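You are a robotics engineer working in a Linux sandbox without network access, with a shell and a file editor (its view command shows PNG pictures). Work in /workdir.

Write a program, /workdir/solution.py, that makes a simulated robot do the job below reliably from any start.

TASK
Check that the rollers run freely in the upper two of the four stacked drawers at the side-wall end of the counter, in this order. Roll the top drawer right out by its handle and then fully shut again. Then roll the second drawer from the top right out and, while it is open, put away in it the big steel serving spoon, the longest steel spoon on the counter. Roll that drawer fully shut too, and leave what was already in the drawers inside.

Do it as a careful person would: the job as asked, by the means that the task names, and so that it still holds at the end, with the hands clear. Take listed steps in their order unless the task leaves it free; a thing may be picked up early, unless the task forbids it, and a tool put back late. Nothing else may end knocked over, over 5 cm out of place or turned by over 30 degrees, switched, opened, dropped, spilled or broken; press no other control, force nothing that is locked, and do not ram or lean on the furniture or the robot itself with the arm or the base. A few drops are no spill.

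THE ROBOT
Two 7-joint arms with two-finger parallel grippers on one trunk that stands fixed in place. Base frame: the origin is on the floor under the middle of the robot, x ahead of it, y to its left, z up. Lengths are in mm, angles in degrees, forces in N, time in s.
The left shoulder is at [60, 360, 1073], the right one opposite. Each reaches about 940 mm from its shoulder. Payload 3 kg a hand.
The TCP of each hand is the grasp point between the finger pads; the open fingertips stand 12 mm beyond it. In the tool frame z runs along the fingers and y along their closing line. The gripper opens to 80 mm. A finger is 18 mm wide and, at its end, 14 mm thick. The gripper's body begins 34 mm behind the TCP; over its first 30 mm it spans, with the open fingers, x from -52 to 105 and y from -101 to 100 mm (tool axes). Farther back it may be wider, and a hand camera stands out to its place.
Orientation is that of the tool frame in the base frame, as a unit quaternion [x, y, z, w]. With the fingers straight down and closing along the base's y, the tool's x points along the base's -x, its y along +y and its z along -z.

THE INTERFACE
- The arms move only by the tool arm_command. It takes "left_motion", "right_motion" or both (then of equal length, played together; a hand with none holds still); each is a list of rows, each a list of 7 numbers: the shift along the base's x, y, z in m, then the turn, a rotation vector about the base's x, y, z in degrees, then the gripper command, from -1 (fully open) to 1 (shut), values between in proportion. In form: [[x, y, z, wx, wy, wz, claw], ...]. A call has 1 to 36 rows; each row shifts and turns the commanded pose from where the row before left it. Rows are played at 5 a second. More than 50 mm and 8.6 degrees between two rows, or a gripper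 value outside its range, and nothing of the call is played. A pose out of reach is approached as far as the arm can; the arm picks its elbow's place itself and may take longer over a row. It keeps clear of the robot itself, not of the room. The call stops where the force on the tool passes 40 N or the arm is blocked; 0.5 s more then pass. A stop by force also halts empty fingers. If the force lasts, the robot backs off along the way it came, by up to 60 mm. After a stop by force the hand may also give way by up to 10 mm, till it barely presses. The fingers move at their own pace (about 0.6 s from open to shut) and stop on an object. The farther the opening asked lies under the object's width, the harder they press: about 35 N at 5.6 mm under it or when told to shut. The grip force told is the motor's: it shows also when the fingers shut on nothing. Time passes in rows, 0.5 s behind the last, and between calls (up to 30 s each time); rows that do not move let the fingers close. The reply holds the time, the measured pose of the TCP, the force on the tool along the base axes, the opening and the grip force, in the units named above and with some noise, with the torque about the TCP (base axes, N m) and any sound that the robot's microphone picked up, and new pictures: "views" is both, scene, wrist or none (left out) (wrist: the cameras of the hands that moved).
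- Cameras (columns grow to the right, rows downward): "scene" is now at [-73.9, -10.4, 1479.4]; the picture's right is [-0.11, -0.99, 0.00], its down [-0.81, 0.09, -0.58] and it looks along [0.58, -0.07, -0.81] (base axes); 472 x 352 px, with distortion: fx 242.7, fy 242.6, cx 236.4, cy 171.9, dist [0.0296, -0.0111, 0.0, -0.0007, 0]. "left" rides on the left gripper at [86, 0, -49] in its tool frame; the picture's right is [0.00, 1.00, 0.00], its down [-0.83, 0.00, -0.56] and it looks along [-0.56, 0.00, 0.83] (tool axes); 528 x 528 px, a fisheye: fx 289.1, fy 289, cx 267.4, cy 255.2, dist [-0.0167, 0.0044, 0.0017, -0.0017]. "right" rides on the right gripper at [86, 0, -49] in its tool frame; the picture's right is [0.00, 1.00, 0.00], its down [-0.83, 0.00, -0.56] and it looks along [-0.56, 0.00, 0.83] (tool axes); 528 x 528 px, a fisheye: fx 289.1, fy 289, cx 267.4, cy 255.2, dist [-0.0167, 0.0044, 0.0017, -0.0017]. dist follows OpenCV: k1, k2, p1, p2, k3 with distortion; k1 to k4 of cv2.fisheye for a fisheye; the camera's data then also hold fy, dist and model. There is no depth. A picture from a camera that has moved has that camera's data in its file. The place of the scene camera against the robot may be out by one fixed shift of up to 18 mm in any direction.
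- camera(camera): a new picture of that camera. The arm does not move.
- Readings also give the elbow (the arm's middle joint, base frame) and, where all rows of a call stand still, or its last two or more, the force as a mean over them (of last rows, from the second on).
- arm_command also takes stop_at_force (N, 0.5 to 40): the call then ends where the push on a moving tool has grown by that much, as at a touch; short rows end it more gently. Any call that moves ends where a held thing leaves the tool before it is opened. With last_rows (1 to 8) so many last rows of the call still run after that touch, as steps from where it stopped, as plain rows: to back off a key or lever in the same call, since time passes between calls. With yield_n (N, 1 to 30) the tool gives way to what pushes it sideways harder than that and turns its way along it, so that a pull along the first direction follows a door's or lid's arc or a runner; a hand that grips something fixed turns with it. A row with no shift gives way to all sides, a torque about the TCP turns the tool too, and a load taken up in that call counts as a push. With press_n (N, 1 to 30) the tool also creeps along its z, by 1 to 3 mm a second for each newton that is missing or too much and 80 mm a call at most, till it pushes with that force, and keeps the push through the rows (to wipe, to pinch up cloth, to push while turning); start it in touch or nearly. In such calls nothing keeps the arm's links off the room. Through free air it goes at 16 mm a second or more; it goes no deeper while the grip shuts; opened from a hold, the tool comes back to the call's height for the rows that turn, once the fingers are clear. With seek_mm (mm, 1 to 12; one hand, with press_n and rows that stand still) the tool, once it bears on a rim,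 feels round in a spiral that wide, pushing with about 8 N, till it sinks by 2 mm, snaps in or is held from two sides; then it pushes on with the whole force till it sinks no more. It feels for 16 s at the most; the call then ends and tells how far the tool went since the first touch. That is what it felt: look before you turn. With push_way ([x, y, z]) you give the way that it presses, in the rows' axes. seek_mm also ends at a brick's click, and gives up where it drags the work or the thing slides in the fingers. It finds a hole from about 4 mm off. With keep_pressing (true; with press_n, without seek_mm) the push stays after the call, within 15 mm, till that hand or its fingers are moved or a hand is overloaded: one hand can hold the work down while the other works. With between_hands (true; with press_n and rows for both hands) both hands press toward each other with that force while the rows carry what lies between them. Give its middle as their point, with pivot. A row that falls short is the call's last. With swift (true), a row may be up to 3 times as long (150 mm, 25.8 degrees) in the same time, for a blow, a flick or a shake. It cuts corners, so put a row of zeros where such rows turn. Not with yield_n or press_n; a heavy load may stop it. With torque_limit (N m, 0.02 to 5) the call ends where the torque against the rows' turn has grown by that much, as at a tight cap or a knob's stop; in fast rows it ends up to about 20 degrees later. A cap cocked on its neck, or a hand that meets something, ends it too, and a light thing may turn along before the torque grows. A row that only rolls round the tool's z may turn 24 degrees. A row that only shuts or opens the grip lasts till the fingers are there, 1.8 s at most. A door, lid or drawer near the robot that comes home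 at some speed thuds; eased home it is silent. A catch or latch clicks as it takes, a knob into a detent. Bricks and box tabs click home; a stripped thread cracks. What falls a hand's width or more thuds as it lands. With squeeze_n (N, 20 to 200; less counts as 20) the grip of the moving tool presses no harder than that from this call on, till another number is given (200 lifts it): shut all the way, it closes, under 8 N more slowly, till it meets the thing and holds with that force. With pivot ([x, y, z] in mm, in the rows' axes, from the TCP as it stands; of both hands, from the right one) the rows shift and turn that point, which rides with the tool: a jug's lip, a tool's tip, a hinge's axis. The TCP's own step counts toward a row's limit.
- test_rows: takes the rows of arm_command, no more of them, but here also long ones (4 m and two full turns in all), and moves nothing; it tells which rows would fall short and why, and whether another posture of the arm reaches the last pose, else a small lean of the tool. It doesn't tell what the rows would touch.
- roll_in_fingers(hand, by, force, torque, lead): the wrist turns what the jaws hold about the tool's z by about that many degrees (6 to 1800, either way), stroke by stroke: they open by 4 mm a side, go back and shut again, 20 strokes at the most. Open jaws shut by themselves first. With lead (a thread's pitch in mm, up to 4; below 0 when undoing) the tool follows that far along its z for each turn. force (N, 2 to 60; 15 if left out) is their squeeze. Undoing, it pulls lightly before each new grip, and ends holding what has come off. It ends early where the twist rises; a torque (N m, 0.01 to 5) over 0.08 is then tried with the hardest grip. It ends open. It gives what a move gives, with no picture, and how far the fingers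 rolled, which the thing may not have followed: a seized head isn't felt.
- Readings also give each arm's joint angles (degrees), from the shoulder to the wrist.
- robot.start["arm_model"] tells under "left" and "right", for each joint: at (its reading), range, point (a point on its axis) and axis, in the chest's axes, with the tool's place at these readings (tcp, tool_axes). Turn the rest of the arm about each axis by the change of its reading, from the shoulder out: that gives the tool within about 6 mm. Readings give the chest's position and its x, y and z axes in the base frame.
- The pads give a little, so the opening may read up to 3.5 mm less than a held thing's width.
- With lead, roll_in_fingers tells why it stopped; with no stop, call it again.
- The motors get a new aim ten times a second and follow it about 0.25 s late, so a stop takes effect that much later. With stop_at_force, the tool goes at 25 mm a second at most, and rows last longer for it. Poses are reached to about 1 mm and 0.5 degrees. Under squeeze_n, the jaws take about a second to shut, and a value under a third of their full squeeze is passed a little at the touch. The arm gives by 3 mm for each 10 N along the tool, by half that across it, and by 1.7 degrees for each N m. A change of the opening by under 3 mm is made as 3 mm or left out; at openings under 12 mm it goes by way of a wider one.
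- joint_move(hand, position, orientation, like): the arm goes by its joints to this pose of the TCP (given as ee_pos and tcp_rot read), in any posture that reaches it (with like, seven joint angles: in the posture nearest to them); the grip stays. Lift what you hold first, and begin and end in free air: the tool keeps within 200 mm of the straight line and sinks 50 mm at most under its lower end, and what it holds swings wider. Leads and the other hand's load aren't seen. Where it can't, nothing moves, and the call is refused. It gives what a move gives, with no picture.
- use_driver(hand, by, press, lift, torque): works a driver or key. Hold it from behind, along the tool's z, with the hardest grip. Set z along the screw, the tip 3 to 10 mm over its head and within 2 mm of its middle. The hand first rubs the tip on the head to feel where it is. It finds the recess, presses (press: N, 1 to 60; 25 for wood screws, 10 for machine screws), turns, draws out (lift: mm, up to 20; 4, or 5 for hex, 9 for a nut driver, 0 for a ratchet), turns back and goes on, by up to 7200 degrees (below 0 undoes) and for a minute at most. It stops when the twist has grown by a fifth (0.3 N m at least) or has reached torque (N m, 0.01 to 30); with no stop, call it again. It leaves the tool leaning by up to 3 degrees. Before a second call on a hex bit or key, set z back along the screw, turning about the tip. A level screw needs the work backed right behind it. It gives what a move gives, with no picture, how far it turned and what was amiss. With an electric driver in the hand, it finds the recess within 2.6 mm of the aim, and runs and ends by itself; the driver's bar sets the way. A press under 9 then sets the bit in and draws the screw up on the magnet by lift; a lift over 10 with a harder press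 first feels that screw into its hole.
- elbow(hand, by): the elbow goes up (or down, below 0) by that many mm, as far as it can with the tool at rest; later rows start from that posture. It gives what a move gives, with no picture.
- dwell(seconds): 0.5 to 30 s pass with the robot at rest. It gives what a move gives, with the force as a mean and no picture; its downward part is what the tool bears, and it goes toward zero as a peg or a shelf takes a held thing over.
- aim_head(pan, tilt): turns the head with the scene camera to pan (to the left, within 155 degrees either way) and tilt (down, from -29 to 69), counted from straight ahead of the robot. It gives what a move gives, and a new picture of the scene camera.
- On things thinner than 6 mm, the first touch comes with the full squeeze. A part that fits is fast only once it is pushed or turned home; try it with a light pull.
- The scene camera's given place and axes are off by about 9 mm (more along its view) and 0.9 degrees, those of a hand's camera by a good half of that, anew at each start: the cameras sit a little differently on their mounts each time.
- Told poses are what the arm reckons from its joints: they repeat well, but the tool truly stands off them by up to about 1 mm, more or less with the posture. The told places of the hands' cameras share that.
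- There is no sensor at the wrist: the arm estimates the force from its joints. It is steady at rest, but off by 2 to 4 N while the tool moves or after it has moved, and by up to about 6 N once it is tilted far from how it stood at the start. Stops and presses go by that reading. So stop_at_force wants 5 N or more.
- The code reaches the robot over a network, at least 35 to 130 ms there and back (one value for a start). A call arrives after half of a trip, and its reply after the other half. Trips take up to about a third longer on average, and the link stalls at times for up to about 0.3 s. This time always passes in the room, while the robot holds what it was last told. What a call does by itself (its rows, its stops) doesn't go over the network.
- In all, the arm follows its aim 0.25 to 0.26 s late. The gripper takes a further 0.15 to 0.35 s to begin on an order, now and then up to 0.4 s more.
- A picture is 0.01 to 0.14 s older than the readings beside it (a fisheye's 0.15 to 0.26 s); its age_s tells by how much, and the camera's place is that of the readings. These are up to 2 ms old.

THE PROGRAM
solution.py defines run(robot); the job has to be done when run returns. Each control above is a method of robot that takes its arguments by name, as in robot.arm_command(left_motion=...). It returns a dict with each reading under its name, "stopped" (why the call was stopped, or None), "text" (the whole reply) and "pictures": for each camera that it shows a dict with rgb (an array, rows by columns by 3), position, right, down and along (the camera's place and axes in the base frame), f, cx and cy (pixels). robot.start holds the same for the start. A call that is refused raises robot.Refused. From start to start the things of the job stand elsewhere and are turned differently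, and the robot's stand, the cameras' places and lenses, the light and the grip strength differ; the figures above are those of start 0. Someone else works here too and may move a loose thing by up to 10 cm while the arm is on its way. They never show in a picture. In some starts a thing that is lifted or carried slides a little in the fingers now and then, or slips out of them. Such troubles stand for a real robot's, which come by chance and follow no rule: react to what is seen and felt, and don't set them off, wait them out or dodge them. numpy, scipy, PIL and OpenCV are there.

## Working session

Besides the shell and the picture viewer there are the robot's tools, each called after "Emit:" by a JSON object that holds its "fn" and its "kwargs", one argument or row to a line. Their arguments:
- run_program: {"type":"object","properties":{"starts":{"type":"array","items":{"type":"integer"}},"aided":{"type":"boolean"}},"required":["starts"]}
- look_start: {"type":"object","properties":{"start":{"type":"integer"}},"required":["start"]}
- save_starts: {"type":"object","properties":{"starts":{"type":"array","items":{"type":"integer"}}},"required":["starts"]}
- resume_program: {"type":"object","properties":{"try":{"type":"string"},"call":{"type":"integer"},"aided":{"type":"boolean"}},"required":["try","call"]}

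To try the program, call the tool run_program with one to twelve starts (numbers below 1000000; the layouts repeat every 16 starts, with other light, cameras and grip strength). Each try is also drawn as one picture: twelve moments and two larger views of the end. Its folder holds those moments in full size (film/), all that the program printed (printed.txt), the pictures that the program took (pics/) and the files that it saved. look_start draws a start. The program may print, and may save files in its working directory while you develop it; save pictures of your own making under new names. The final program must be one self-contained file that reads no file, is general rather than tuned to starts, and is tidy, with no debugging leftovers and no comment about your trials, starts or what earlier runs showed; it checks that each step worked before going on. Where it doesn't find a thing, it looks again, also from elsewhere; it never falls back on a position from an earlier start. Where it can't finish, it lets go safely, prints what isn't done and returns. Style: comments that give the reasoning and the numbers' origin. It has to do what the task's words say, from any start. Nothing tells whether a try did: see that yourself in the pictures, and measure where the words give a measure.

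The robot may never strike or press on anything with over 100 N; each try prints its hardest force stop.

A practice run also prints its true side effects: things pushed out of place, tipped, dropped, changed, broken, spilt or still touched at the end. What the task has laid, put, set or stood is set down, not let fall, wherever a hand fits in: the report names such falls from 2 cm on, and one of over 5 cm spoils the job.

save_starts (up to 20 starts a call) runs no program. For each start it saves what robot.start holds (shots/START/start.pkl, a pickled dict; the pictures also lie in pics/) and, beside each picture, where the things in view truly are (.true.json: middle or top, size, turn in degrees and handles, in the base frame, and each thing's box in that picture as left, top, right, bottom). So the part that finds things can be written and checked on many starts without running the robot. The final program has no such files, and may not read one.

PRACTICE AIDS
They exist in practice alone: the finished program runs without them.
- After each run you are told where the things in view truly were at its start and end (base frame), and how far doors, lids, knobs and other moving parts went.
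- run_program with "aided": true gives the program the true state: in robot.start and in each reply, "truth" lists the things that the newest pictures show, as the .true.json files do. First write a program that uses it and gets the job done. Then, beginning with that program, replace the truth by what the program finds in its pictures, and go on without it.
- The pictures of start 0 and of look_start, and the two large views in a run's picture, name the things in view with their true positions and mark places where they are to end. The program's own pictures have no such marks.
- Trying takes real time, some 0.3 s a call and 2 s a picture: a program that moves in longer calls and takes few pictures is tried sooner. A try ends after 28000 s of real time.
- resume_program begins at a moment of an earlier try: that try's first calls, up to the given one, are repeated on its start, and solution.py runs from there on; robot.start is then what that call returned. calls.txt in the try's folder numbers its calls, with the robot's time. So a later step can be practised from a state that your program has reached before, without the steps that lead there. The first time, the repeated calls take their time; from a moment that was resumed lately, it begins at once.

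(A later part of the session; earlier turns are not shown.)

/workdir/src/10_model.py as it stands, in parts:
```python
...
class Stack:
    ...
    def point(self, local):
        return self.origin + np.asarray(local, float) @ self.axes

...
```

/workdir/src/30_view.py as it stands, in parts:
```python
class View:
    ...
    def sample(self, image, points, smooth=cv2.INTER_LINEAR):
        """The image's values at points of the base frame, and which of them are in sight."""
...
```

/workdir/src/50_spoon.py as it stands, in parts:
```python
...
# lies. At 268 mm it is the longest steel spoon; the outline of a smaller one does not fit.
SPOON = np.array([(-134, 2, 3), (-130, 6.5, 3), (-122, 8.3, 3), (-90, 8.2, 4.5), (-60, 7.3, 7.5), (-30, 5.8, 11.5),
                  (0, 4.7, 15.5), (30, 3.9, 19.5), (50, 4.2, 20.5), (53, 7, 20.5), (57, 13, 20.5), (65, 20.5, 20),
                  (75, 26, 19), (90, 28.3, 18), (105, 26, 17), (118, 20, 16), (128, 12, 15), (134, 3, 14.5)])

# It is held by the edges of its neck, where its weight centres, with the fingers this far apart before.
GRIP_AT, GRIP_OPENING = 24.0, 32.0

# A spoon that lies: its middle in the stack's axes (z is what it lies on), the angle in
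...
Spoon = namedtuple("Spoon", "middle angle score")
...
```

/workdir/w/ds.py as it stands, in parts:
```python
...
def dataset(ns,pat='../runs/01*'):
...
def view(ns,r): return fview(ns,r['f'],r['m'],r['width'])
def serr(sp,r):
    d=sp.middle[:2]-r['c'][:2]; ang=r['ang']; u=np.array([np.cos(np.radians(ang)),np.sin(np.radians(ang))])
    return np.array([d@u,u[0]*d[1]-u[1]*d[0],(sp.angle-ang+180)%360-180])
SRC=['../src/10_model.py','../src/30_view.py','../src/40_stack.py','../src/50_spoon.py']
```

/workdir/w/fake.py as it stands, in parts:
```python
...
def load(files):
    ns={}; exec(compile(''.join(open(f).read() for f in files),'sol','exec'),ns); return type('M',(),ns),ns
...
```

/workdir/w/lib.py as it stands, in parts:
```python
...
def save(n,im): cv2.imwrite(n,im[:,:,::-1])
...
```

View /workdir/w/k_hover.png

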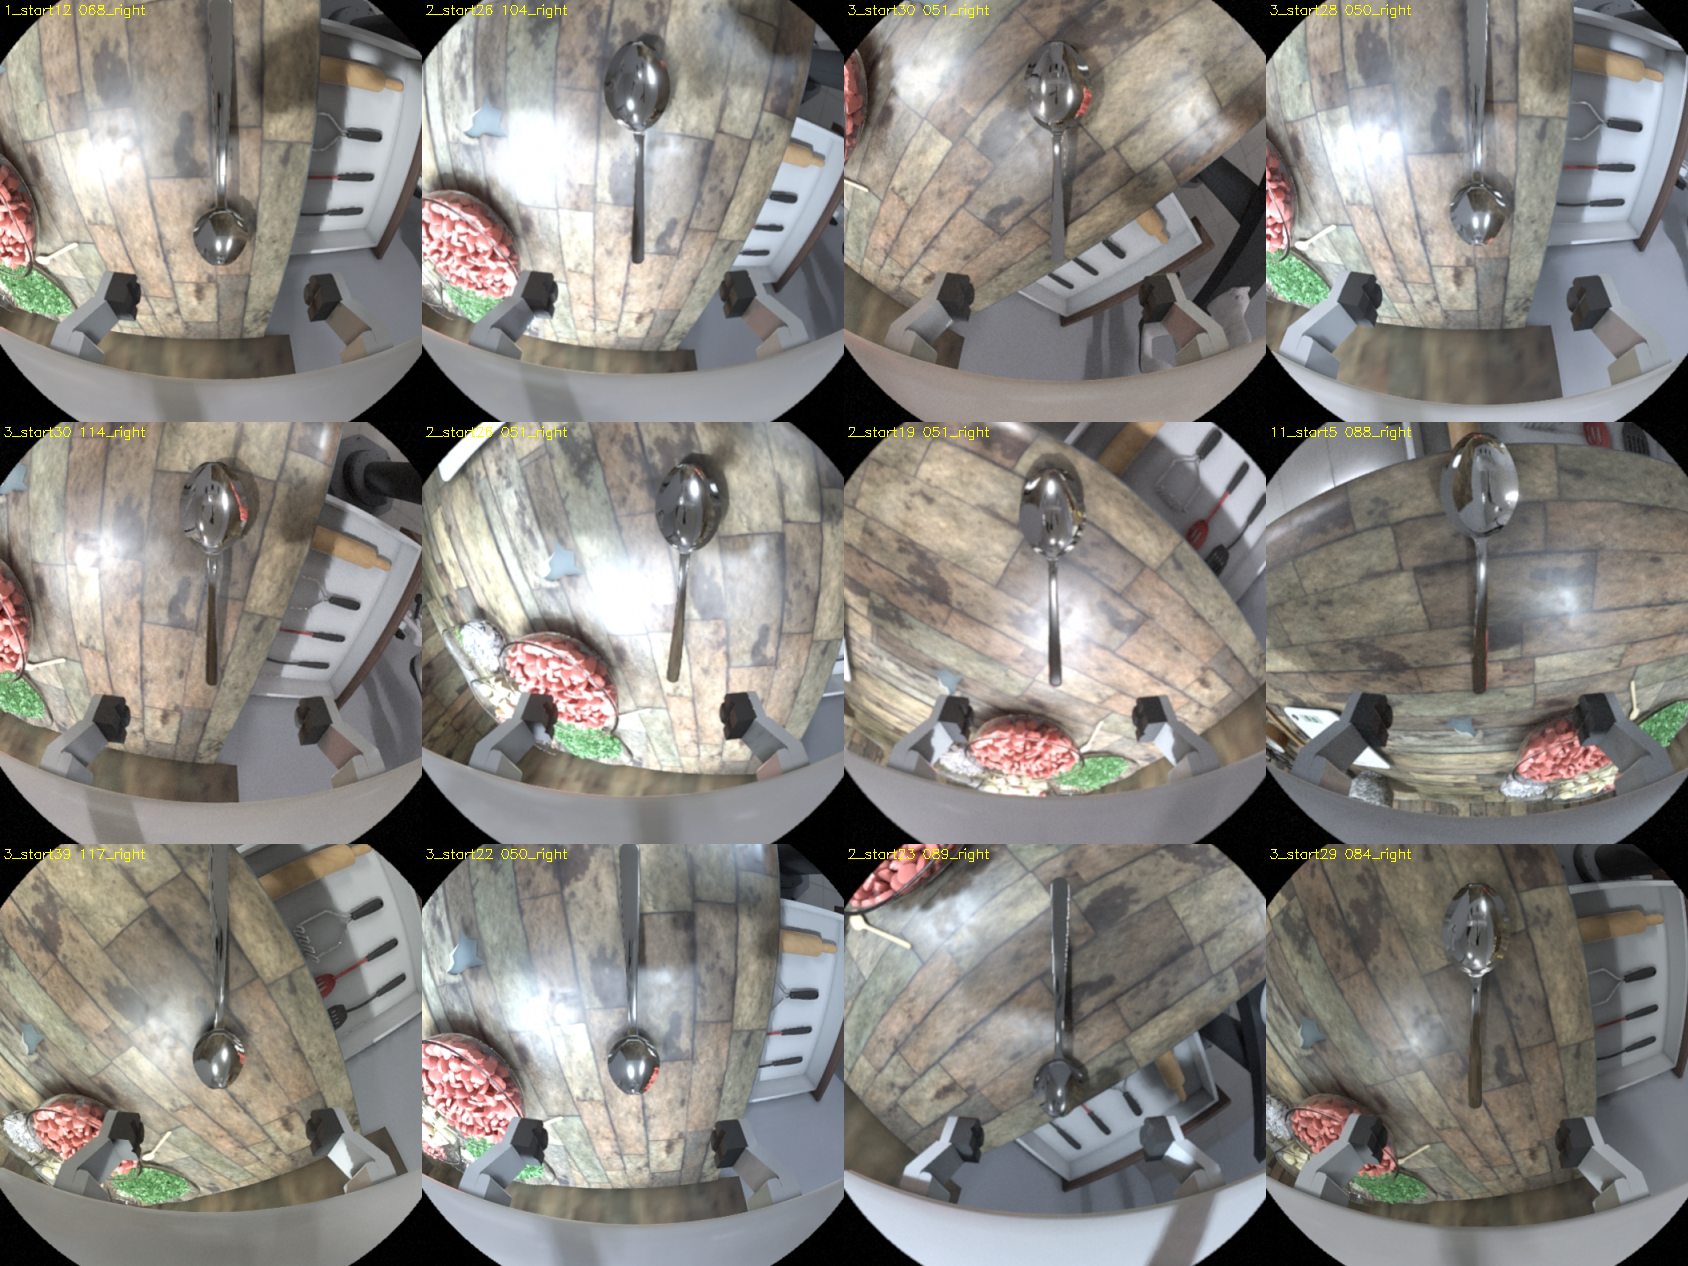

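View /workdir/w/k_drawer.png

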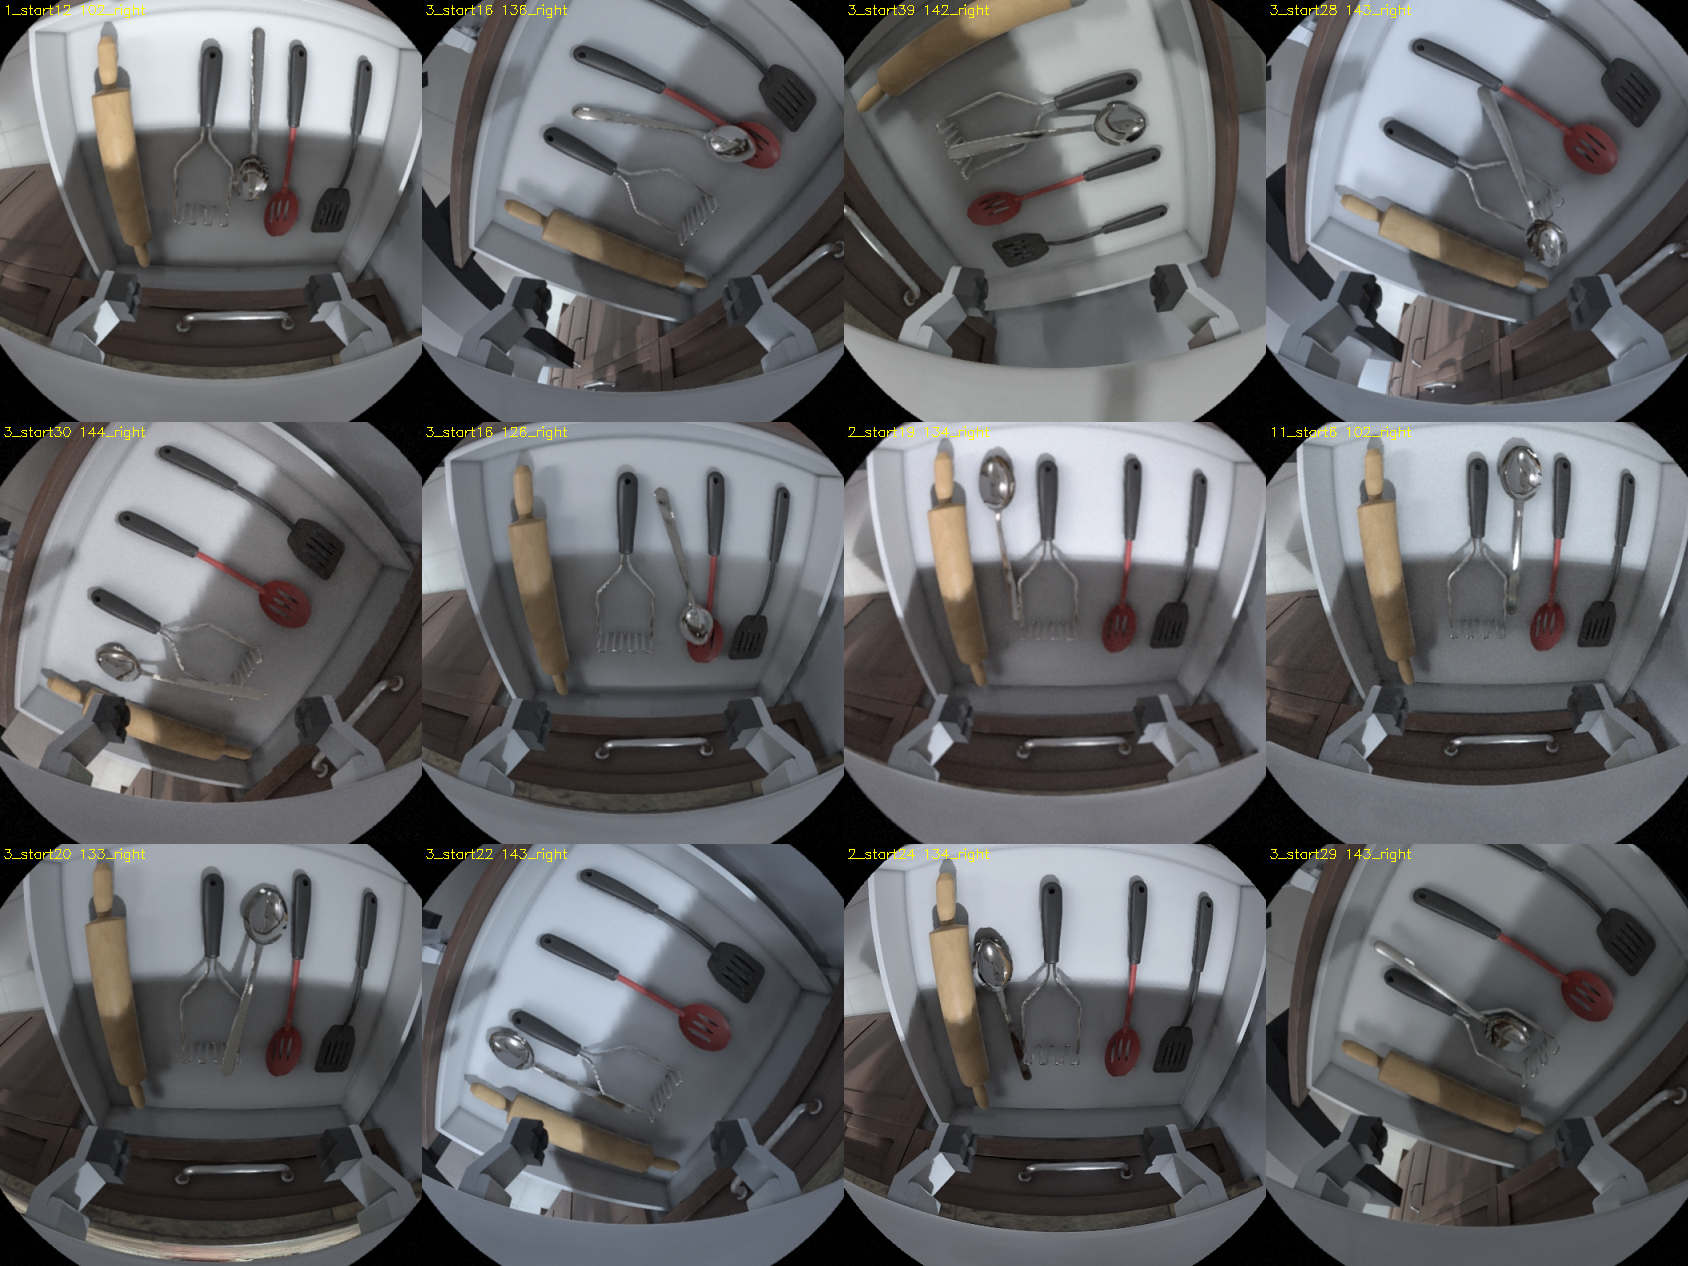

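```bash
cd /workdir/w && cat > t_feat.py <<'EOF'
# top candidates per view with several features
from ds import *
import pickle,time,sys
from scipy import ndimage
M,ns=load(SRC); D=dataset(ns); SPOON=ns['SPOON']; plane=ns['plane']
def maps(view,stack,level,along,out,angles,blur):
    cell=along[1]-along[0]; margin=int(140/cell)
    wide=[axis[0]+cell*np.arange(-margin,len(axis)+margin) for axis in (along,out)]
    places,ways,heights,parts=ns['spoon_outline'](max(3*cell,4))
    layers=np.clip(np.round((heights-4)/5),0,3).astype(int)
    fields=[ns['edge_field']([view],stack,*wide,level+4+5*l,blur) for l in range(4)]
    fields=[(f.real.copy(),f.imag.copy()) for f in fields]; S=[]
    for angle in angles:
        spin=np.exp(1j*np.radians(angle)); fits=np.zeros((3,len(out),len(along)),np.float32)
        for place,way,layer,part in zip(places*spin/cell,(ways*spin)**2,layers,parts):
            c,r=margin+round(place.real),margin+round(place.imag)
            for f,s in zip(fields[layer],(way.real,way.imag)): fits[part]+=float(s)*f[r:r+len(out),c:c+len(along)]
        fits/=np.bincount(parts)[:,None,None]
        S.append(np.sqrt(np.maximum(fits[0]+fits[1],0)/2*np.maximum(fits[2],0)))
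    return np.array(S)
res=[]
part=int(sys.argv[1])
for i,r in enumerate(D):
    if i%2!=part or r['kind'] not in('over','hover','drawer','empty'): continue
    v=view(ns,r); st=r['st']; dr=r['kind'] in('drawer','empty'); out=r['slid'][1]; a=r['eye'][0]
    level=617 if dr else 905
    b=((-230,230),(max(out-550,-100),out-75)) if dr else ((a-400,min(a+400,290)),(-420,10))
    al,ou,an=np.arange(*b[0],2.),np.arange(*b[1],2.),np.arange(0,360,2.5)
    S=maps(v,st,level,al,ou,an,1.5); C=[]
    for k in range(8):
        q,y,x=np.unravel_index(S.argmax(),S.shape)
        sp=ns['refine_spoon']([v],st,ns['Spoon'](np.array([al[x],ou[y],level]),an[q],0),reach=3)
        C.append((sp.middle,sp.angle,sp.score))
        dq=np.abs((np.arange(144)-q+72)%144-72)<8
        S[dq,max(y-10,0):y+11,max(x-10,0):x+11]=0
    res.append((i,C))
pickle.dump(res,open(f'cand{part}.pkl','wb'))
EOF
time (OMP_NUM_THREADS=1 python3 t_feat.py 0 & OMP_NUM_THREADS=1 python3 t_feat.py 1; wait)
```

```text
real	6m41.715s
user	12m25.564s
sys	0m9.689s
```

```bash
cd /workdir/w && cat > t_feat2.py <<'EOF'
from ds import *
import pickle
from scipy import ndimage
np.set_printoptions(linewidth=200,suppress=True,precision=2)
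M,ns=load(SRC); D=dataset(ns); SPOON=ns['SPOON']; Spoon=ns['Spoon']
R=dict(pickle.load(open('cand0.pkl','rb'))+pickle.load(open('cand1.pkl','rb')))
def pts(st,sp,xs,ys,z):
    p=(xs+1j*ys)*np.exp(1j*np.radians(sp.angle))
    return st.point(np.stack([p.real+sp.middle[0],p.imag+sp.middle[1],z+sp.middle[2]+0*xs],-1))
def feats(v,st,sp):
    xb=np.arange(62,126,2.)[:,None]; xh=np.arange(-125,48,3.)[:,None]
    hw=lambda x:np.interp(x,SPOON[:,0],SPOON[:,1]); hz=lambda x:np.interp(x,SPOON[:,0],SPOON[:,2])
    t=np.linspace(-.8,.8,21)[None]
    S=lambda x,y:v.sample(v.tones,pts(st,sp,x+0*y,y,hz(x)))[0]
    bi=S(xb,hw(xb)*t); bo=S(xb,np.concatenate([hw(xb)+np.arange(5,20,2),-hw(xb)-np.arange(5,20,2)],1))
    hi=S(xh,hw(xh)*np.linspace(-.6,.6,5)); ho=S(xh,np.concatenate([hw(xh)+np.arange(5,20,2),-hw(xh)-np.arange(5,20,2)],1))
    md=lambda a:np.median(a.reshape(-1,3),0)
    hl=np.median(hi[...,0],1)-np.median(ho[...,0],1)
    return [sp.score,md(bi)[1]-md(bo)[1],md(bi)[0]-md(bo)[0],bi[...,0].std(),bo[...,0].std(),md(hi)[1]-md(ho)[1],hl.mean(),np.abs(hl).clip(0,.4).mean()]
rows=[]
for i,C in sorted(R.items()):
    r=D[i]; v=view(ns,r)
    for k,c in enumerate(C):
        sp=Spoon(*c); ok=0; e=np.full(3,np.nan)
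        if r['kind']!='empty':
            e=serr(sp,r); ok=1 if abs(e[0])<15 and abs(e[1])<8 and abs(e[2])<5 else (-1 if abs(e[0])<45 and abs(e[1])<30 and abs(e[2])<20 else 0)
        rows.append([i,['over','hover','drawer','empty'].index(r['kind']),k,ok,*e,*feats(v,r['st'],sp)])
A=np.array(rows); np.save('feat.npy',A)
for kind in range(4):
    B=A[A[:,1]==kind]; print('kind',kind,'views',len(set(B[:,0])),'true found',len(set(B[B[:,3]==1,0])),'top true',((B[:,2]==0)&(B[:,3]==1)).sum())
    for ok in (1,0):
        X=B[B[:,3]==ok]
        if len(X): print(ok,len(X)); print(np.percentile(X[:,4:],[0,5,50,95,100],axis=0))
EOF
python3 t_feat2.py
```

```text
kind 0 views 79 true found 77 top true 77
1 87
[[-14.78  -2.39  -1.61   0.39  -0.51  -1.02   0.27   0.06  -0.49  -1.06   0.08]
 [-12.97  -1.81  -1.35   0.45  -0.43  -0.87   0.31   0.15  -0.41  -0.73   0.14]
 [  3.07   0.08  -0.09   0.6   -0.26  -0.41   0.36   0.28  -0.2   -0.28   0.28]
 [  8.08   2.67   1.02   0.68  -0.07   0.07   0.42   0.46   0.25   0.11   0.37]
 [ 14.05   5.85   3.62   0.72   0.09   0.21   0.48   0.55   0.36   0.41   0.39]]
0 470
[[-444.18 -440.66 -179.97    0.31   -0.5    -0.85    0.07    0.08   -0.5    -0.85    0.06]
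 [-358.13 -355.91 -175.98    0.33   -0.23   -0.6     0.09    0.12   -0.18   -0.67    0.11]
 [ -39.01   -3.66    4.65    0.37   -0.07   -0.07    0.22    0.23    0.     -0.16    0.25]
 [ 299.3   252.76  174.45    0.45    0.2     0.29    0.42    0.5     0.19    0.26    0.39]
 [ 473.96  361.93  179.95    0.54    0.96    0.66    0.65    0.91    0.44    0.38    0.39]]
kind 1 views 58 true found 58 top true 55
1 70
[[-14.66  -2.16  -1.53   0.34  -0.45  -0.95   0.31   0.06  -0.47  -1.01   0.1 ]
 [-13.92  -1.61  -1.11   0.42  -0.44  -0.71   0.34   0.15  -0.34  -0.87   0.12]
 [  3.61   0.02  -0.11   0.6   -0.28  -0.43   0.38   0.22  -0.21  -0.29   0.28]
 [  8.53   1.55   0.92   0.73  -0.08   0.04   0.43   0.41   0.34   0.02   0.39]
 [  9.48   4.01   3.89   0.77   0.09   0.09   0.46   0.51   0.41   0.21   0.4 ]]
0 349
[[-368.46 -398.4  -179.98    0.27   -0.44   -1.04    0.06    0.07   -0.32   -0.73    0.06]
 [-306.2  -311.17 -177.18    0.32   -0.22   -0.56    0.1     0.12   -0.17   -0.49    0.11]
 [  76.68    0.12   -8.95    0.39   -0.01   -0.      0.22    0.29    0.02   -0.12    0.23]
 [ 337.63  305.81  172.02    0.48    0.4     0.28    0.43    0.48    0.2     0.15    0.33]
 [ 413.26  382.79  179.53    0.56    0.68    0.56    0.49    1.04    0.51    0.44    0.38]]
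kind 2 views 46 true found 33 top true 4
1 35
[[-14.03  -6.99  -4.58   0.46   0.06  -0.75   0.29   0.05  -0.05  -0.58   0.13]
 [-10.03  -5.66  -3.61   0.5    0.08  -0.72   0.3    0.07   0.03  -0.55   0.16]
 [  1.44   0.     0.39   0.63   0.15  -0.26   0.35   0.32   0.15  -0.11   0.27]
 [  5.72   5.61   4.31   0.74   0.25   0.15   0.49   0.56   0.33   0.17   0.38]
 [ 10.78   7.22   4.83   0.77   0.25   0.17   0.51   0.58   0.46   0.42   0.39]]
0 316
[[-210.17 -304.36 -179.53    0.35   -0.75   -1.17    0.05    0.02   -0.35   -0.92    0.08]
 [-161.57 -286.79 -176.48    0.38   -0.22   -0.94    0.12    0.11   -0.27   -0.84    0.14]
 [  -7.87  -13.88   -1.63    0.44    0.06   -0.41    0.21    0.27    0.08   -0.59    0.34]
 [ 144.07  213.19  176.79    0.69    1.36    0.44    0.56    0.52    1.18   -0.      0.4 ]
 [ 237.23  270.6   179.97    0.72    1.44    0.97    0.64    0.62    1.32    0.44    0.4 ]]
kind 3 views 57 true found 0 top true 0
0 456
[[  nan   nan   nan  0.33 -0.3  -1.15  0.04  0.01 -0.41 -0.92  0.04]
 [  nan   nan   nan  0.37 -0.14 -1.03  0.11  0.05 -0.31 -0.82  0.13]
 [  nan   nan   nan  0.42  0.05 -0.49  0.2   0.2   0.06 -0.59  0.35]
 [  nan   nan   nan  0.7   1.39  0.22  0.6   0.48  1.12  0.1   0.4 ]
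 [  nan   nan   nan  0.71  1.43  1.    0.67  0.58  1.26  0.2   0.4 ]]
```

```bash
cd /workdir/w && cat > t_lr.py <<'EOF'
import numpy as np
from scipy import optimize
np.set_printoptions(linewidth=200,suppress=True,precision=2)
A=np.load('feat.npy'); F=A[:,7:]
sc,warm,dark,sd,sdo,hw,hl,ha=F.T
def ev(name,s):
    out=name.ljust(34)
    for kinds in ((0,1),(2,3)):
        m=np.isin(A[:,1],kinds); T=[];Fa=[];bad=0
        for i in set(A[m,0]):
            k=A[:,0]==i; t=s[k&(A[:,3]!=0)]; f=s[k&(A[:,3]==0)]
            if len(t): T.append(t.max())
            if len(f): Fa.append(f.max())
            if len(t) and len(f) and f.max()>t.max(): bad+=1
        T,Fa=np.array(T),np.array(Fa)
        out+=f' | T {np.sort(T)[:4]} {np.median(T):.2f} F {np.median(Fa):.2f} {np.sort(Fa)[-4:]} bad {bad}'
    print(out)
ev('edge',sc)
for a in (0.2,0.4):
  for b in (0.3,0.6,1):
    ev(f'warm {a} sd {b}',sc-a*np.clip(warm,-.3,9)+b*(np.minimum(sd,.35)-.35))
for kinds in ((0,1),(2,3),(0,1,2,3)):
    m=np.isin(A[:,1],kinds)&(A[:,3]>=0); X=np.c_[sc,np.clip(warm,-.3,9),dark,np.minimum(sd,.35),sdo,hw,hl,ha,np.ones(len(sc))]; y=2*A[:,3]-1
    w=optimize.minimize(lambda w:np.logaddexp(0,-y[m]*(X[m]@w)).sum()+0.002*w[:-1]@w[:-1],np.zeros(9)).x; print(w/w[0]); ev('lr',X@w/w[0])
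s=sc-0.3*np.clip(warm,-.3,9)+0.8*(np.minimum(sd,.35)-.35)
k=np.where(A[:,3]==0)[0]; print(A[k[np.argsort(-s[k])[:25]]])
EOF
python3 t_lr.py
```

```text
edge                               | T [0.45 0.48 0.49 0.5 ] 0.61 F 0.44 [0.53 0.54 0.55 0.56] bad 1 | T [0.4  0.42 0.47 0.48] 0.62 F 0.69 [0.71 0.71 0.72 0.72] bad 37
warm 0.2 sd 0.3                    | T [0.46 0.49 0.51 0.54] 0.66 F 0.44 [0.58 0.6  0.6  0.61] bad 0 | T [0.35 0.38 0.43 0.45] 0.58 F 0.42 [0.51 0.51 0.52 0.53] bad 2
warm 0.2 sd 0.6                    | T [0.46 0.49 0.51 0.54] 0.66 F 0.41 [0.58 0.6  0.6  0.61] bad 0 | T [0.33 0.38 0.43 0.43] 0.57 F 0.40 [0.5  0.51 0.52 0.53] bad 1
warm 0.2 sd 1                      | T [0.46 0.49 0.51 0.54] 0.66 F 0.38 [0.58 0.6  0.6  0.61] bad 0 | T [0.29 0.38 0.42 0.43] 0.57 F 0.38 [0.5  0.51 0.52 0.53] bad 1
warm 0.4 sd 0.3                    | T [0.46 0.49 0.5  0.58] 0.71 F 0.47 [0.64 0.65 0.66 0.67] bad 0 | T [0.31 0.37 0.39 0.42] 0.55 F 0.44 [0.52 0.56 0.58 0.59] bad 7
warm 0.4 sd 0.6                    | T [0.46 0.49 0.5  0.58] 0.71 F 0.44 [0.64 0.65 0.66 0.67] bad 0 | T [0.28 0.37 0.39 0.41] 0.54 F 0.40 [0.51 0.52 0.58 0.59] bad 5
warm 0.4 sd 1                      | T [0.46 0.49 0.5  0.58] 0.70 F 0.40 [0.64 0.65 0.66 0.67] bad 0 | T [0.25 0.37 0.38 0.39] 0.53 F 0.38 [0.51 0.52 0.58 0.59] bad 3
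[ 1.   -0.18  0.05  1.17 -0.1  -0.32 -0.06  0.27 -0.98]
lr                                 | T [-0.08 -0.03 -0.02 -0.01] 0.18 F -0.13 [0.05 0.08 0.1  0.12] bad 0 | T [-0.33 -0.2  -0.2  -0.15] -0.01 F -0.14 [-0.08 -0.04  0.01  0.02] bad 2
[ 1.   -0.09  0.02  0.73  0.06 -0.05  0.16  0.22 -0.8 ]
lr                                 | T [-0.05 -0.03 -0.01  0.01] 0.12 F -0.09 [0.04 0.06 0.07 0.08] bad 0 | T [-0.14 -0.13 -0.06 -0.04] 0.10 F -0.14 [-0.03 -0.02 -0.02 -0.02] bad 1
[ 1.   -0.11  0.03  1.01 -0.02 -0.11  0.05  0.25 -0.89]
lr                                 | T [-0.05 -0.02  0.01  0.01] 0.15 F -0.11 [0.05 0.07 0.08 0.1 ] bad 0 | T [-0.21 -0.11 -0.1  -0.09] 0.07 F -0.15 [-0.04 -0.02  0.01  0.02] bad 1
[[ 101.      1.      1.      0.    184.34   13.88 -171.24    0.56   -0.29   -0.57    0.41    0.23   -0.23   -0.16    0.2 ]
 [ 267.      0.      2.      0.    187.89   -0.89  179.71    0.54   -0.38   -0.46    0.37    0.18   -0.14   -0.1     0.17]
 [ 333.      1.      1.      0.    184.85   14.73 -170.98    0.55   -0.25   -0.57    0.39    0.22   -0.19   -0.13    0.19]
 [ 293.      1.      1.      0.    183.76   22.64 -165.17    0.53   -0.26   -0.73    0.43    0.26   -0.09   -0.19    0.23]
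 [ 268.      1.      1.      0.    175.94  -12.32  172.71    0.5    -0.28   -0.57    0.4     0.14   -0.05   -0.04    0.1 ]
 [  33.      1.      2.      0.    186.34    0.4  -178.42    0.49   -0.4    -0.59    0.39    0.36   -0.15   -0.07    0.14]
 [ 292.      0.      1.      0.    186.46   22.67 -164.67    0.49   -0.36   -0.76    0.4     0.22   -0.1    -0.19    0.22]
 [ 298.      1.      0.      0.    184.56   13.23 -170.67    0.48   -0.37   -0.39    0.41    0.28   -0.09   -0.07    0.21]
 [ 217.      2.      3.      0.      1.4    40.29  -22.59    0.47   -0.34   -0.66    0.45    0.49    0.16   -0.13    0.13]
 [ 216.      2.      4.      0.     19.66   34.67  -21.09    0.46   -0.5    -0.72    0.44    0.37    0.03   -0.18    0.16]
 [ 291.      0.      2.      0.    186.85   26.07 -164.67    0.48   -0.24   -0.71    0.42    0.33   -0.09   -0.2     0.2 ]
 [ 266.      0.      1.      0.    187.4     0.14 -179.79    0.49   -0.2    -0.47    0.36    0.27   -0.09   -0.07    0.12]
 [ 379.      1.      2.      0.    187.97    1.55 -177.61    0.45   -0.36   -0.35    0.36    0.33   -0.15   -0.07    0.14]
 [ 216.      2.      3.      0.      0.61   41.46  -23.59    0.5    -0.1    -0.59    0.46    0.49    0.16   -0.13    0.13]
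 [ 448.      1.      2.      0.    186.4    14.86 -171.05    0.47   -0.19   -0.53    0.38    0.31   -0.01   -0.02    0.14]
 [ 412.      0.      2.      0.    178.68  -41.6   154.03    0.43   -0.5     0.09    0.39    0.23   -0.06   -0.09    0.1 ]
 [  32.      0.      2.      0.    184.67   -7.65  176.08    0.43   -0.29   -0.62    0.4     0.35   -0.02    0.14    0.18]
 [ 217.      2.      6.      0.     22.39   38.21  -23.09    0.42   -0.75   -0.77    0.48    0.27    0.08   -0.18    0.18]
 [ 267.      0.      3.      0.    168.92    0.04  176.71    0.45   -0.21   -0.67    0.4     0.15   -0.19   -0.19    0.21]
 [ 483.      1.      1.      0.    181.39   39.79 -155.21    0.47   -0.14   -0.56    0.4     0.33   -0.13   -0.17    0.17]
 [ 279.      2.      4.      0.     33.43   35.98  178.21    0.51    0.      0.36    0.41    0.33    1.14   -0.41    0.27]
 [ 140.      1.      2.      0.    186.02   13.32 -171.03    0.44   -0.22   -0.51    0.38    0.25   -0.09   -0.07    0.15]
 [ 279.      2.      2.      0.      0.21   37.19  -20.29    0.53    0.09    0.11    0.48    0.41    0.07   -0.59    0.31]
 [ 344.      1.      4.      0.    183.45  -15.45  169.02    0.41   -0.3    -0.37    0.39    0.19    0.     -0.07    0.16]
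 [ 344.      1.      3.      0.    187.68    8.88 -175.48    0.41   -0.31   -0.4     0.4     0.25   -0.18   -0.04    0.11]]
```

```bash
cd /workdir/w && cat > t_rect.py <<'EOF'
from ds import *
import pickle
M,ns=load(SRC); D=dataset(ns); SPOON=ns['SPOON']; Spoon=ns['Spoon']
R=dict(pickle.load(open('cand0.pkl','rb'))+pickle.load(open('cand1.pkl','rb')))
X,Y=np.meshgrid(np.arange(-160,161.),np.arange(-50,51.))
def rect(v,st,sp):
    p=(X+1j*Y)*np.exp(1j*np.radians(sp.angle))
    P=st.point(np.stack([p.real+sp.middle[0],p.imag+sp.middle[1],np.interp(X,SPOON[:,0],SPOON[:,2])+sp.middle[2]],-1))
    return v.sample(v.tones,P),v.sample(v.rgb,P)[0]
T=[];S=[];tr=[]
for i,C in sorted(R.items()):
    r=D[i]; v=view(ns,r)
    for c in C:
        (t,s),_=rect(v,r['st'],Spoon(*c)); T.append(t.astype(np.float16)); S.append(s)
    if r['kind'] in('over','hover'):
        (t,s),rgb=rect(v,r['st'],Spoon(np.r_[r['c'][:2],905],r['ang'],0)); tr.append((i,r['kind'],t,s,rgb))
np.save('rT.npy',T); np.save('rS.npy',S); pickle.dump(tr,open('rtrue.pkl','wb'))
import cv2
ims=[]
for kind in('over','hover'):
    L=[x for x in tr if x[1]==kind]
    m=np.mean([x[4] for x in L],0); g=np.mean([np.hypot(cv2.Sobel(x[2][...,0],5,1,0),cv2.Sobel(x[2][...,0],5,0,1)).clip(0,1.5) for x in L],0)
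    for im in (m[...,::-1]*1.5,np.dstack([g*200]*3)):
        im=cv2.resize(im.clip(0,255).astype(np.uint8),None,fx=4,fy=4,interpolation=cv2.INTER_CUBIC)
        for x,w,_ in SPOON:
            for s in(1,-1): cv2.circle(im,(int((x+160.5)*4),int((s*w+50.5)*4)),2,(0,0,255),-1)
        ims.append(im)
cv2.imwrite('o.png',np.vstack(ims))
EOF
python3 t_rect.py
```

```text
(no output)
```

View /workdir/w/o.png

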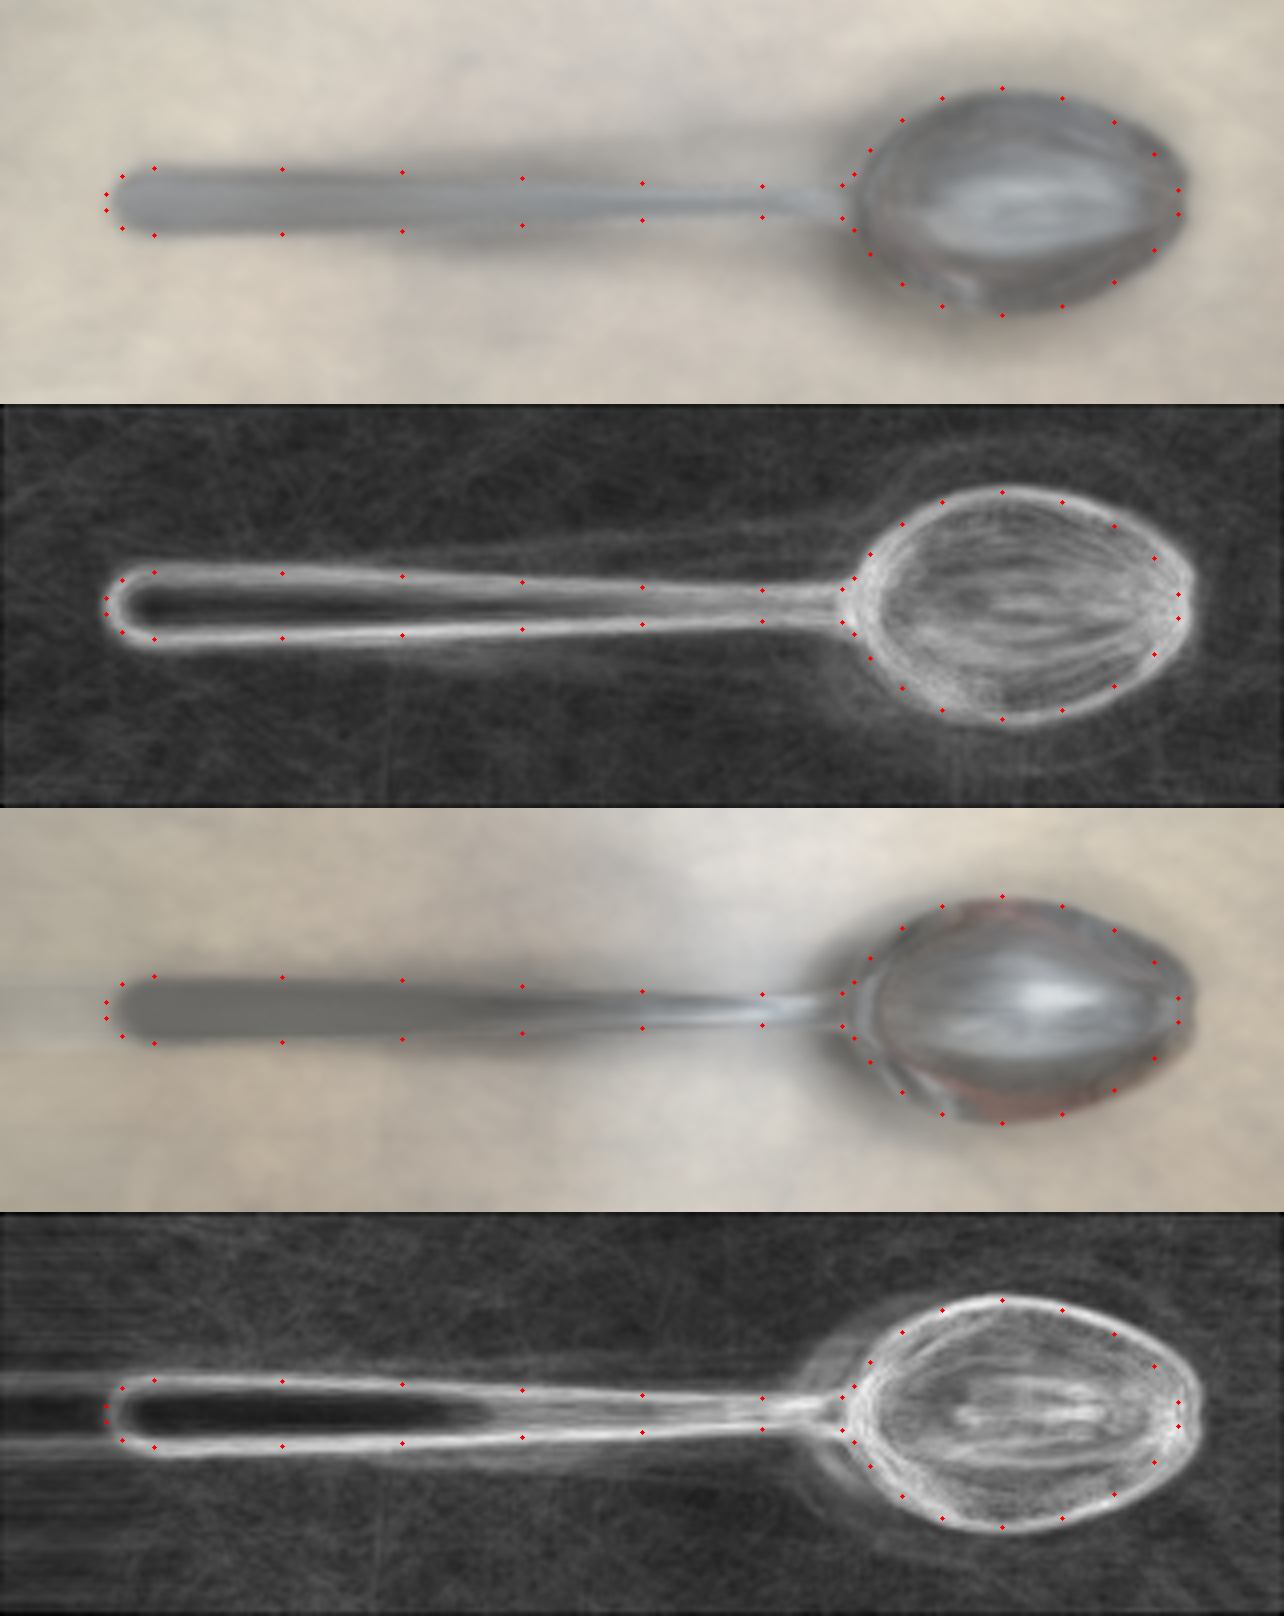

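```bash
cd /workdir/w && python3 - <<'EOF'
import re
p='../src/50_spoon.py'; s=open(p).read()
a=s.index('SPOON = np.array'); b=s.index('\n\n# It is held')
s=s[:a]+'''SPOON = np.array([(-132, 2, 3), (-129, 6.5, 3), (-121, 8.3, 3), (-90, 8, 4.5), (-60, 7, 7.5), (-30, 5.8, 11.5),
                  (0, 4.7, 15.5), (30, 3.9, 19.5), (50, 4, 20.5), (55, 7, 20.5), (60, 14.5, 20.5), (68, 21.5, 20),
                  (79, 26.8, 19), (92, 28.8, 18), (106, 27, 17), (120, 21.5, 16), (132, 13, 15), (137, 4, 14.5)])'''+s[b:]
open(p,'w').write(s)
EOF
cat > t_var.py <<'EOF'
from ds import *
from scipy import ndimage
np.set_printoptions(linewidth=220,suppress=True,precision=2)
M,ns=load(SRC); SPOON=ns['SPOON']
A=np.load('feat.npy'); T=np.load('rT.npy'); S=np.load('rS.npy')
places,ways,heights,parts=ns['spoon_outline'](3)
def ev(name,s):
    out=name.ljust(22)
    for kinds in ((0,1),(2,3)):
        m=np.isin(A[:,1],kinds); T=[];Fa=[];mg=[];Fb=[]
        for i in set(A[m,0]):
            k=A[:,0]==i; t=s[k&(A[:,3]!=0)]; f=s[k&(A[:,3]==0)]
            if len(t): T.append(t.max())
            fb=s[k&(A[:,3]==0)&~(bowl<30)]
            if len(fb): Fb.append(fb.max())
            if len(t) and len(f): mg.append(t.max()/f.max())
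        T=np.array(T); md=np.median(T)
        out+=f' | {md:.2f} T {np.sort(T)[:4]/md} F {np.sort(Fb)[-3:]/md} ratio {np.sort(mg)[:4]}'
    print(out)
ea=np.radians(A[:,6]); bowl=np.abs(A[:,4]+1j*A[:,5]+92*np.exp(1j*ea)-92)
def score(sat,pre,blur,hue):
    out=[]
    for t,seen in zip(T,S):
        c=cv2.GaussianBlur(t.astype(np.float32)*np.float32([1,hue,hue]),(0,0),pre)
        sl=(cv2.Sobel(c,5,1,0)+1j*cv2.Sobel(c,5,0,1))/8
        f=(-(seen*(sl**2).sum(-1))/((abs(sl)**2).sum(-1)+sat**2)).astype(np.complex64)
        fr,fi=cv2.GaussianBlur(f.real.copy(),(0,0),blur),cv2.GaussianBlur(f.imag.copy(),(0,0),blur)
        dx,dy=np.meshgrid(np.arange(-7,4),np.arange(-2,3)); dx,dy=dx.ravel(),dy.ravel()
        r=50+np.round(places.imag).astype(int)[:,None]+dy; q=160+np.round(places.real).astype(int)[:,None]+dx
        v=fr[r,q]*(ways**2).real[:,None]+fi[r,q]*(ways**2).imag[:,None]
        F=np.array([v[parts==k].mean(0) for k in range(3)]).clip(0)
        j=np.argmax((F[0]+F[1])*F[2]); 
        mid=fr[50+dy[j],160+dx[j]-120:160+dx[j]+45].mean()
        out.append([*F[:,j],mid])
    return np.array(out)
sc,warm,dark,sd,sdo,hw,hl,ha=A[:,7:].T
steel=np.clip((sd-.1)/.2,0,1)*np.clip((1-warm)/.7,0,1)
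for sat,pre,blur,hue in ((.03,1,1,1),(.05,1,1,1),(.08,1,1,1),(.05,.6,1,1),(.05,1.5,1,1),(.05,1,1,2),(.05,1,1,.4),(.05,1,.6,1)):
    l,r,b,m=score(sat,pre,blur,hue).T; print(sat,pre,blur,hue)
    ev(' mean',np.sqrt((l+r)/2*b)*steel); ev(' geo',np.sqrt(np.sqrt(l*r)*b)*steel); ev(' geo3',np.cbrt(l*r*b)*steel)
EOF
time python3 t_var.py
```

```text
0.03 1 1 1
 mean                  | 0.63 T [0.68 0.76 0.78 0.79] F [0.69 0.69 0.81] ratio [0.93 1.08 1.09 1.1 ] | 0.60 T [0.52 0.65 0.74 0.77] F [0.8  0.84 0.86] ratio [0.81 1.13 1.15 1.16]
 geo                   | 0.63 T [0.66 0.76 0.78 0.79] F [0.69 0.69 0.81] ratio [0.93 1.1  1.1  1.1 ] | 0.60 T [0.52 0.65 0.73 0.76] F [0.8  0.84 0.86] ratio [0.82 1.14 1.15 1.17]
 geo3                  | 0.65 T [0.66 0.78 0.78 0.8 ] F [0.77 0.77 0.81] ratio [0.96 1.05 1.14 1.16] | 0.62 T [0.46 0.66 0.74 0.77] F [0.83 0.89 0.91] ratio [0.65 0.98 1.01 1.07]
0.05 1 1 1
 mean                  | 0.55 T [0.65 0.76 0.78 0.78] F [0.7  0.7  0.82] ratio [0.93 1.15 1.19 1.2 ] | 0.50 T [0.48 0.68 0.77 0.77] F [0.83 0.85 0.87] ratio [0.73 1.06 1.15 1.16]
 geo                   | 0.55 T [0.61 0.76 0.76 0.78] F [0.69 0.7  0.82] ratio [0.93 1.17 1.19 1.22] | 0.50 T [0.48 0.68 0.76 0.78] F [0.84 0.85 0.87] ratio [0.74 1.07 1.15 1.16]
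 geo3                  | 0.56 T [0.64 0.79 0.79 0.81] F [0.78 0.8  0.82] ratio [0.97 1.13 1.14 1.15] | 0.52 T [0.42 0.68 0.7  0.8 ] F [0.88 0.93 0.95] ratio [0.57 0.9  0.98 0.98]
0.08 1 1 1
 mean                  | 0.44 T [0.67 0.76 0.76 0.76] F [0.73 0.74 0.83] ratio [0.92 1.23 1.24 1.26] | 0.40 T [0.45 0.7  0.72 0.8 ] F [0.88 0.89 0.93] ratio [0.64 0.95 1.07 1.1 ]
 geo                   | 0.44 T [0.62 0.76 0.76 0.76] F [0.72 0.73 0.83] ratio [0.91 1.23 1.24 1.28] | 0.40 T [0.45 0.7  0.71 0.8 ] F [0.88 0.89 0.91] ratio [0.65 0.97 1.07 1.1 ]
 geo3                  | 0.44 T [0.64 0.74 0.77 0.8 ] F [0.82 0.83 0.84] ratio [0.98 1.09 1.09 1.16] | 0.40 T [0.39 0.61 0.73 0.73] F [0.98 0.98 1.01] ratio [0.5  0.76 0.84 0.88]
0.05 0.6 1 1
 mean                  | 0.55 T [0.65 0.76 0.77 0.79] F [0.7  0.71 0.81] ratio [0.95 1.16 1.21 1.24] | 0.51 T [0.48 0.69 0.74 0.78] F [0.83 0.84 0.87] ratio [0.77 1.07 1.15 1.18]
 geo                   | 0.55 T [0.62 0.76 0.77 0.79] F [0.7  0.7  0.81] ratio [0.95 1.17 1.24 1.26] | 0.51 T [0.48 0.69 0.74 0.79] F [0.82 0.85 0.88] ratio [0.78 1.07 1.16 1.18]
 geo3                  | 0.57 T [0.64 0.8  0.8  0.8 ] F [0.78 0.79 0.8 ] ratio [1.01 1.17 1.22 1.23] | 0.53 T [0.42 0.7  0.7  0.77] F [0.87 0.92 0.95] ratio [0.61 0.9  1.01 1.06]
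0.05 1.5 1 1
 mean                  | 0.52 T [0.66 0.75 0.76 0.79] F [0.71 0.74 0.85] ratio [0.89 1.07 1.15 1.17] | 0.49 T [0.48 0.65 0.75 0.81] F [0.85 0.86 0.87] ratio [0.69 1.03 1.09 1.1 ]
 geo                   | 0.52 T [0.62 0.75 0.76 0.79] F [0.7  0.73 0.85] ratio [0.89 1.08 1.17 1.19] | 0.49 T [0.48 0.66 0.75 0.8 ] F [0.86 0.87 0.88] ratio [0.7  1.03 1.09 1.1 ]
 geo3                  | 0.53 T [0.63 0.76 0.77 0.77] F [0.79 0.8  0.84] ratio [0.91 1.04 1.07 1.07] | 0.51 T [0.41 0.64 0.68 0.8 ] F [0.91 0.94 0.97] ratio [0.53 0.86 0.89 0.94]
0.05 1 1 2
 mean                  | 0.61 T [0.66 0.73 0.79 0.8 ] F [0.68 0.69 0.79] ratio [0.93 1.1  1.13 1.18] | 0.56 T [0.53 0.67 0.74 0.75] F [0.81 0.83 0.83] ratio [0.86 1.16 1.17 1.17]
 geo                   | 0.61 T [0.63 0.73 0.78 0.79] F [0.68 0.68 0.79] ratio [0.93 1.12 1.15 1.18] | 0.56 T [0.53 0.67 0.72 0.73] F [0.81 0.83 0.83] ratio [0.86 1.17 1.17 1.18]
 geo3                  | 0.63 T [0.63 0.76 0.76 0.8 ] F [0.73 0.76 0.78] ratio [0.96 1.12 1.14 1.22] | 0.57 T [0.48 0.69 0.76 0.78] F [0.87 0.92 0.93] ratio [0.69 1.09 1.12 1.12]
0.05 1 1 0.4
 mean                  | 0.48 T [0.71 0.72 0.75 0.78] F [0.74 0.76 0.86] ratio [0.95 1.13 1.14 1.15] | 0.46 T [0.47 0.7  0.73 0.82] F [0.86 0.89 0.9 ] ratio [0.71 0.93 1.08 1.18]
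 geo                   | 0.48 T [0.67 0.71 0.75 0.77] F [0.75 0.76 0.85] ratio [0.95 1.15 1.16 1.17] | 0.46 T [0.47 0.69 0.72 0.8 ] F [0.86 0.9  0.9 ] ratio [0.71 0.94 1.08 1.18]
 geo3                  | 0.49 T [0.67 0.75 0.76 0.78] F [0.82 0.83 0.85] ratio [0.99 1.06 1.07 1.09] | 0.48 T [0.4  0.61 0.7  0.77] F [0.92 0.93 0.94] ratio [0.55 0.84 0.92 0.97]
0.05 1 0.6 1
 mean                  | 0.58 T [0.64 0.75 0.77 0.77] F [0.68 0.69 0.8 ] ratio [0.94 1.18 1.18 1.22] | 0.53 T [0.46 0.67 0.77 0.77] F [0.83 0.83 0.84] ratio [0.71 1.07 1.17 1.18]
 geo                   | 0.58 T [0.6  0.75 0.75 0.77] F [0.68 0.68 0.8 ] ratio [0.94 1.18 1.2  1.24] | 0.53 T [0.45 0.67 0.76 0.76] F [0.82 0.83 0.84] ratio [0.71 1.09 1.16 1.19]
 geo3                  | 0.59 T [0.63 0.79 0.79 0.79] F [0.76 0.77 0.79] ratio [1.   1.16 1.16 1.18] | 0.54 T [0.39 0.68 0.71 0.81] F [0.89 0.92 0.93] ratio [0.54 0.92 0.99 1.01]
real	1m19.079s
user	1m13.580s
sys	0m5.529s
```

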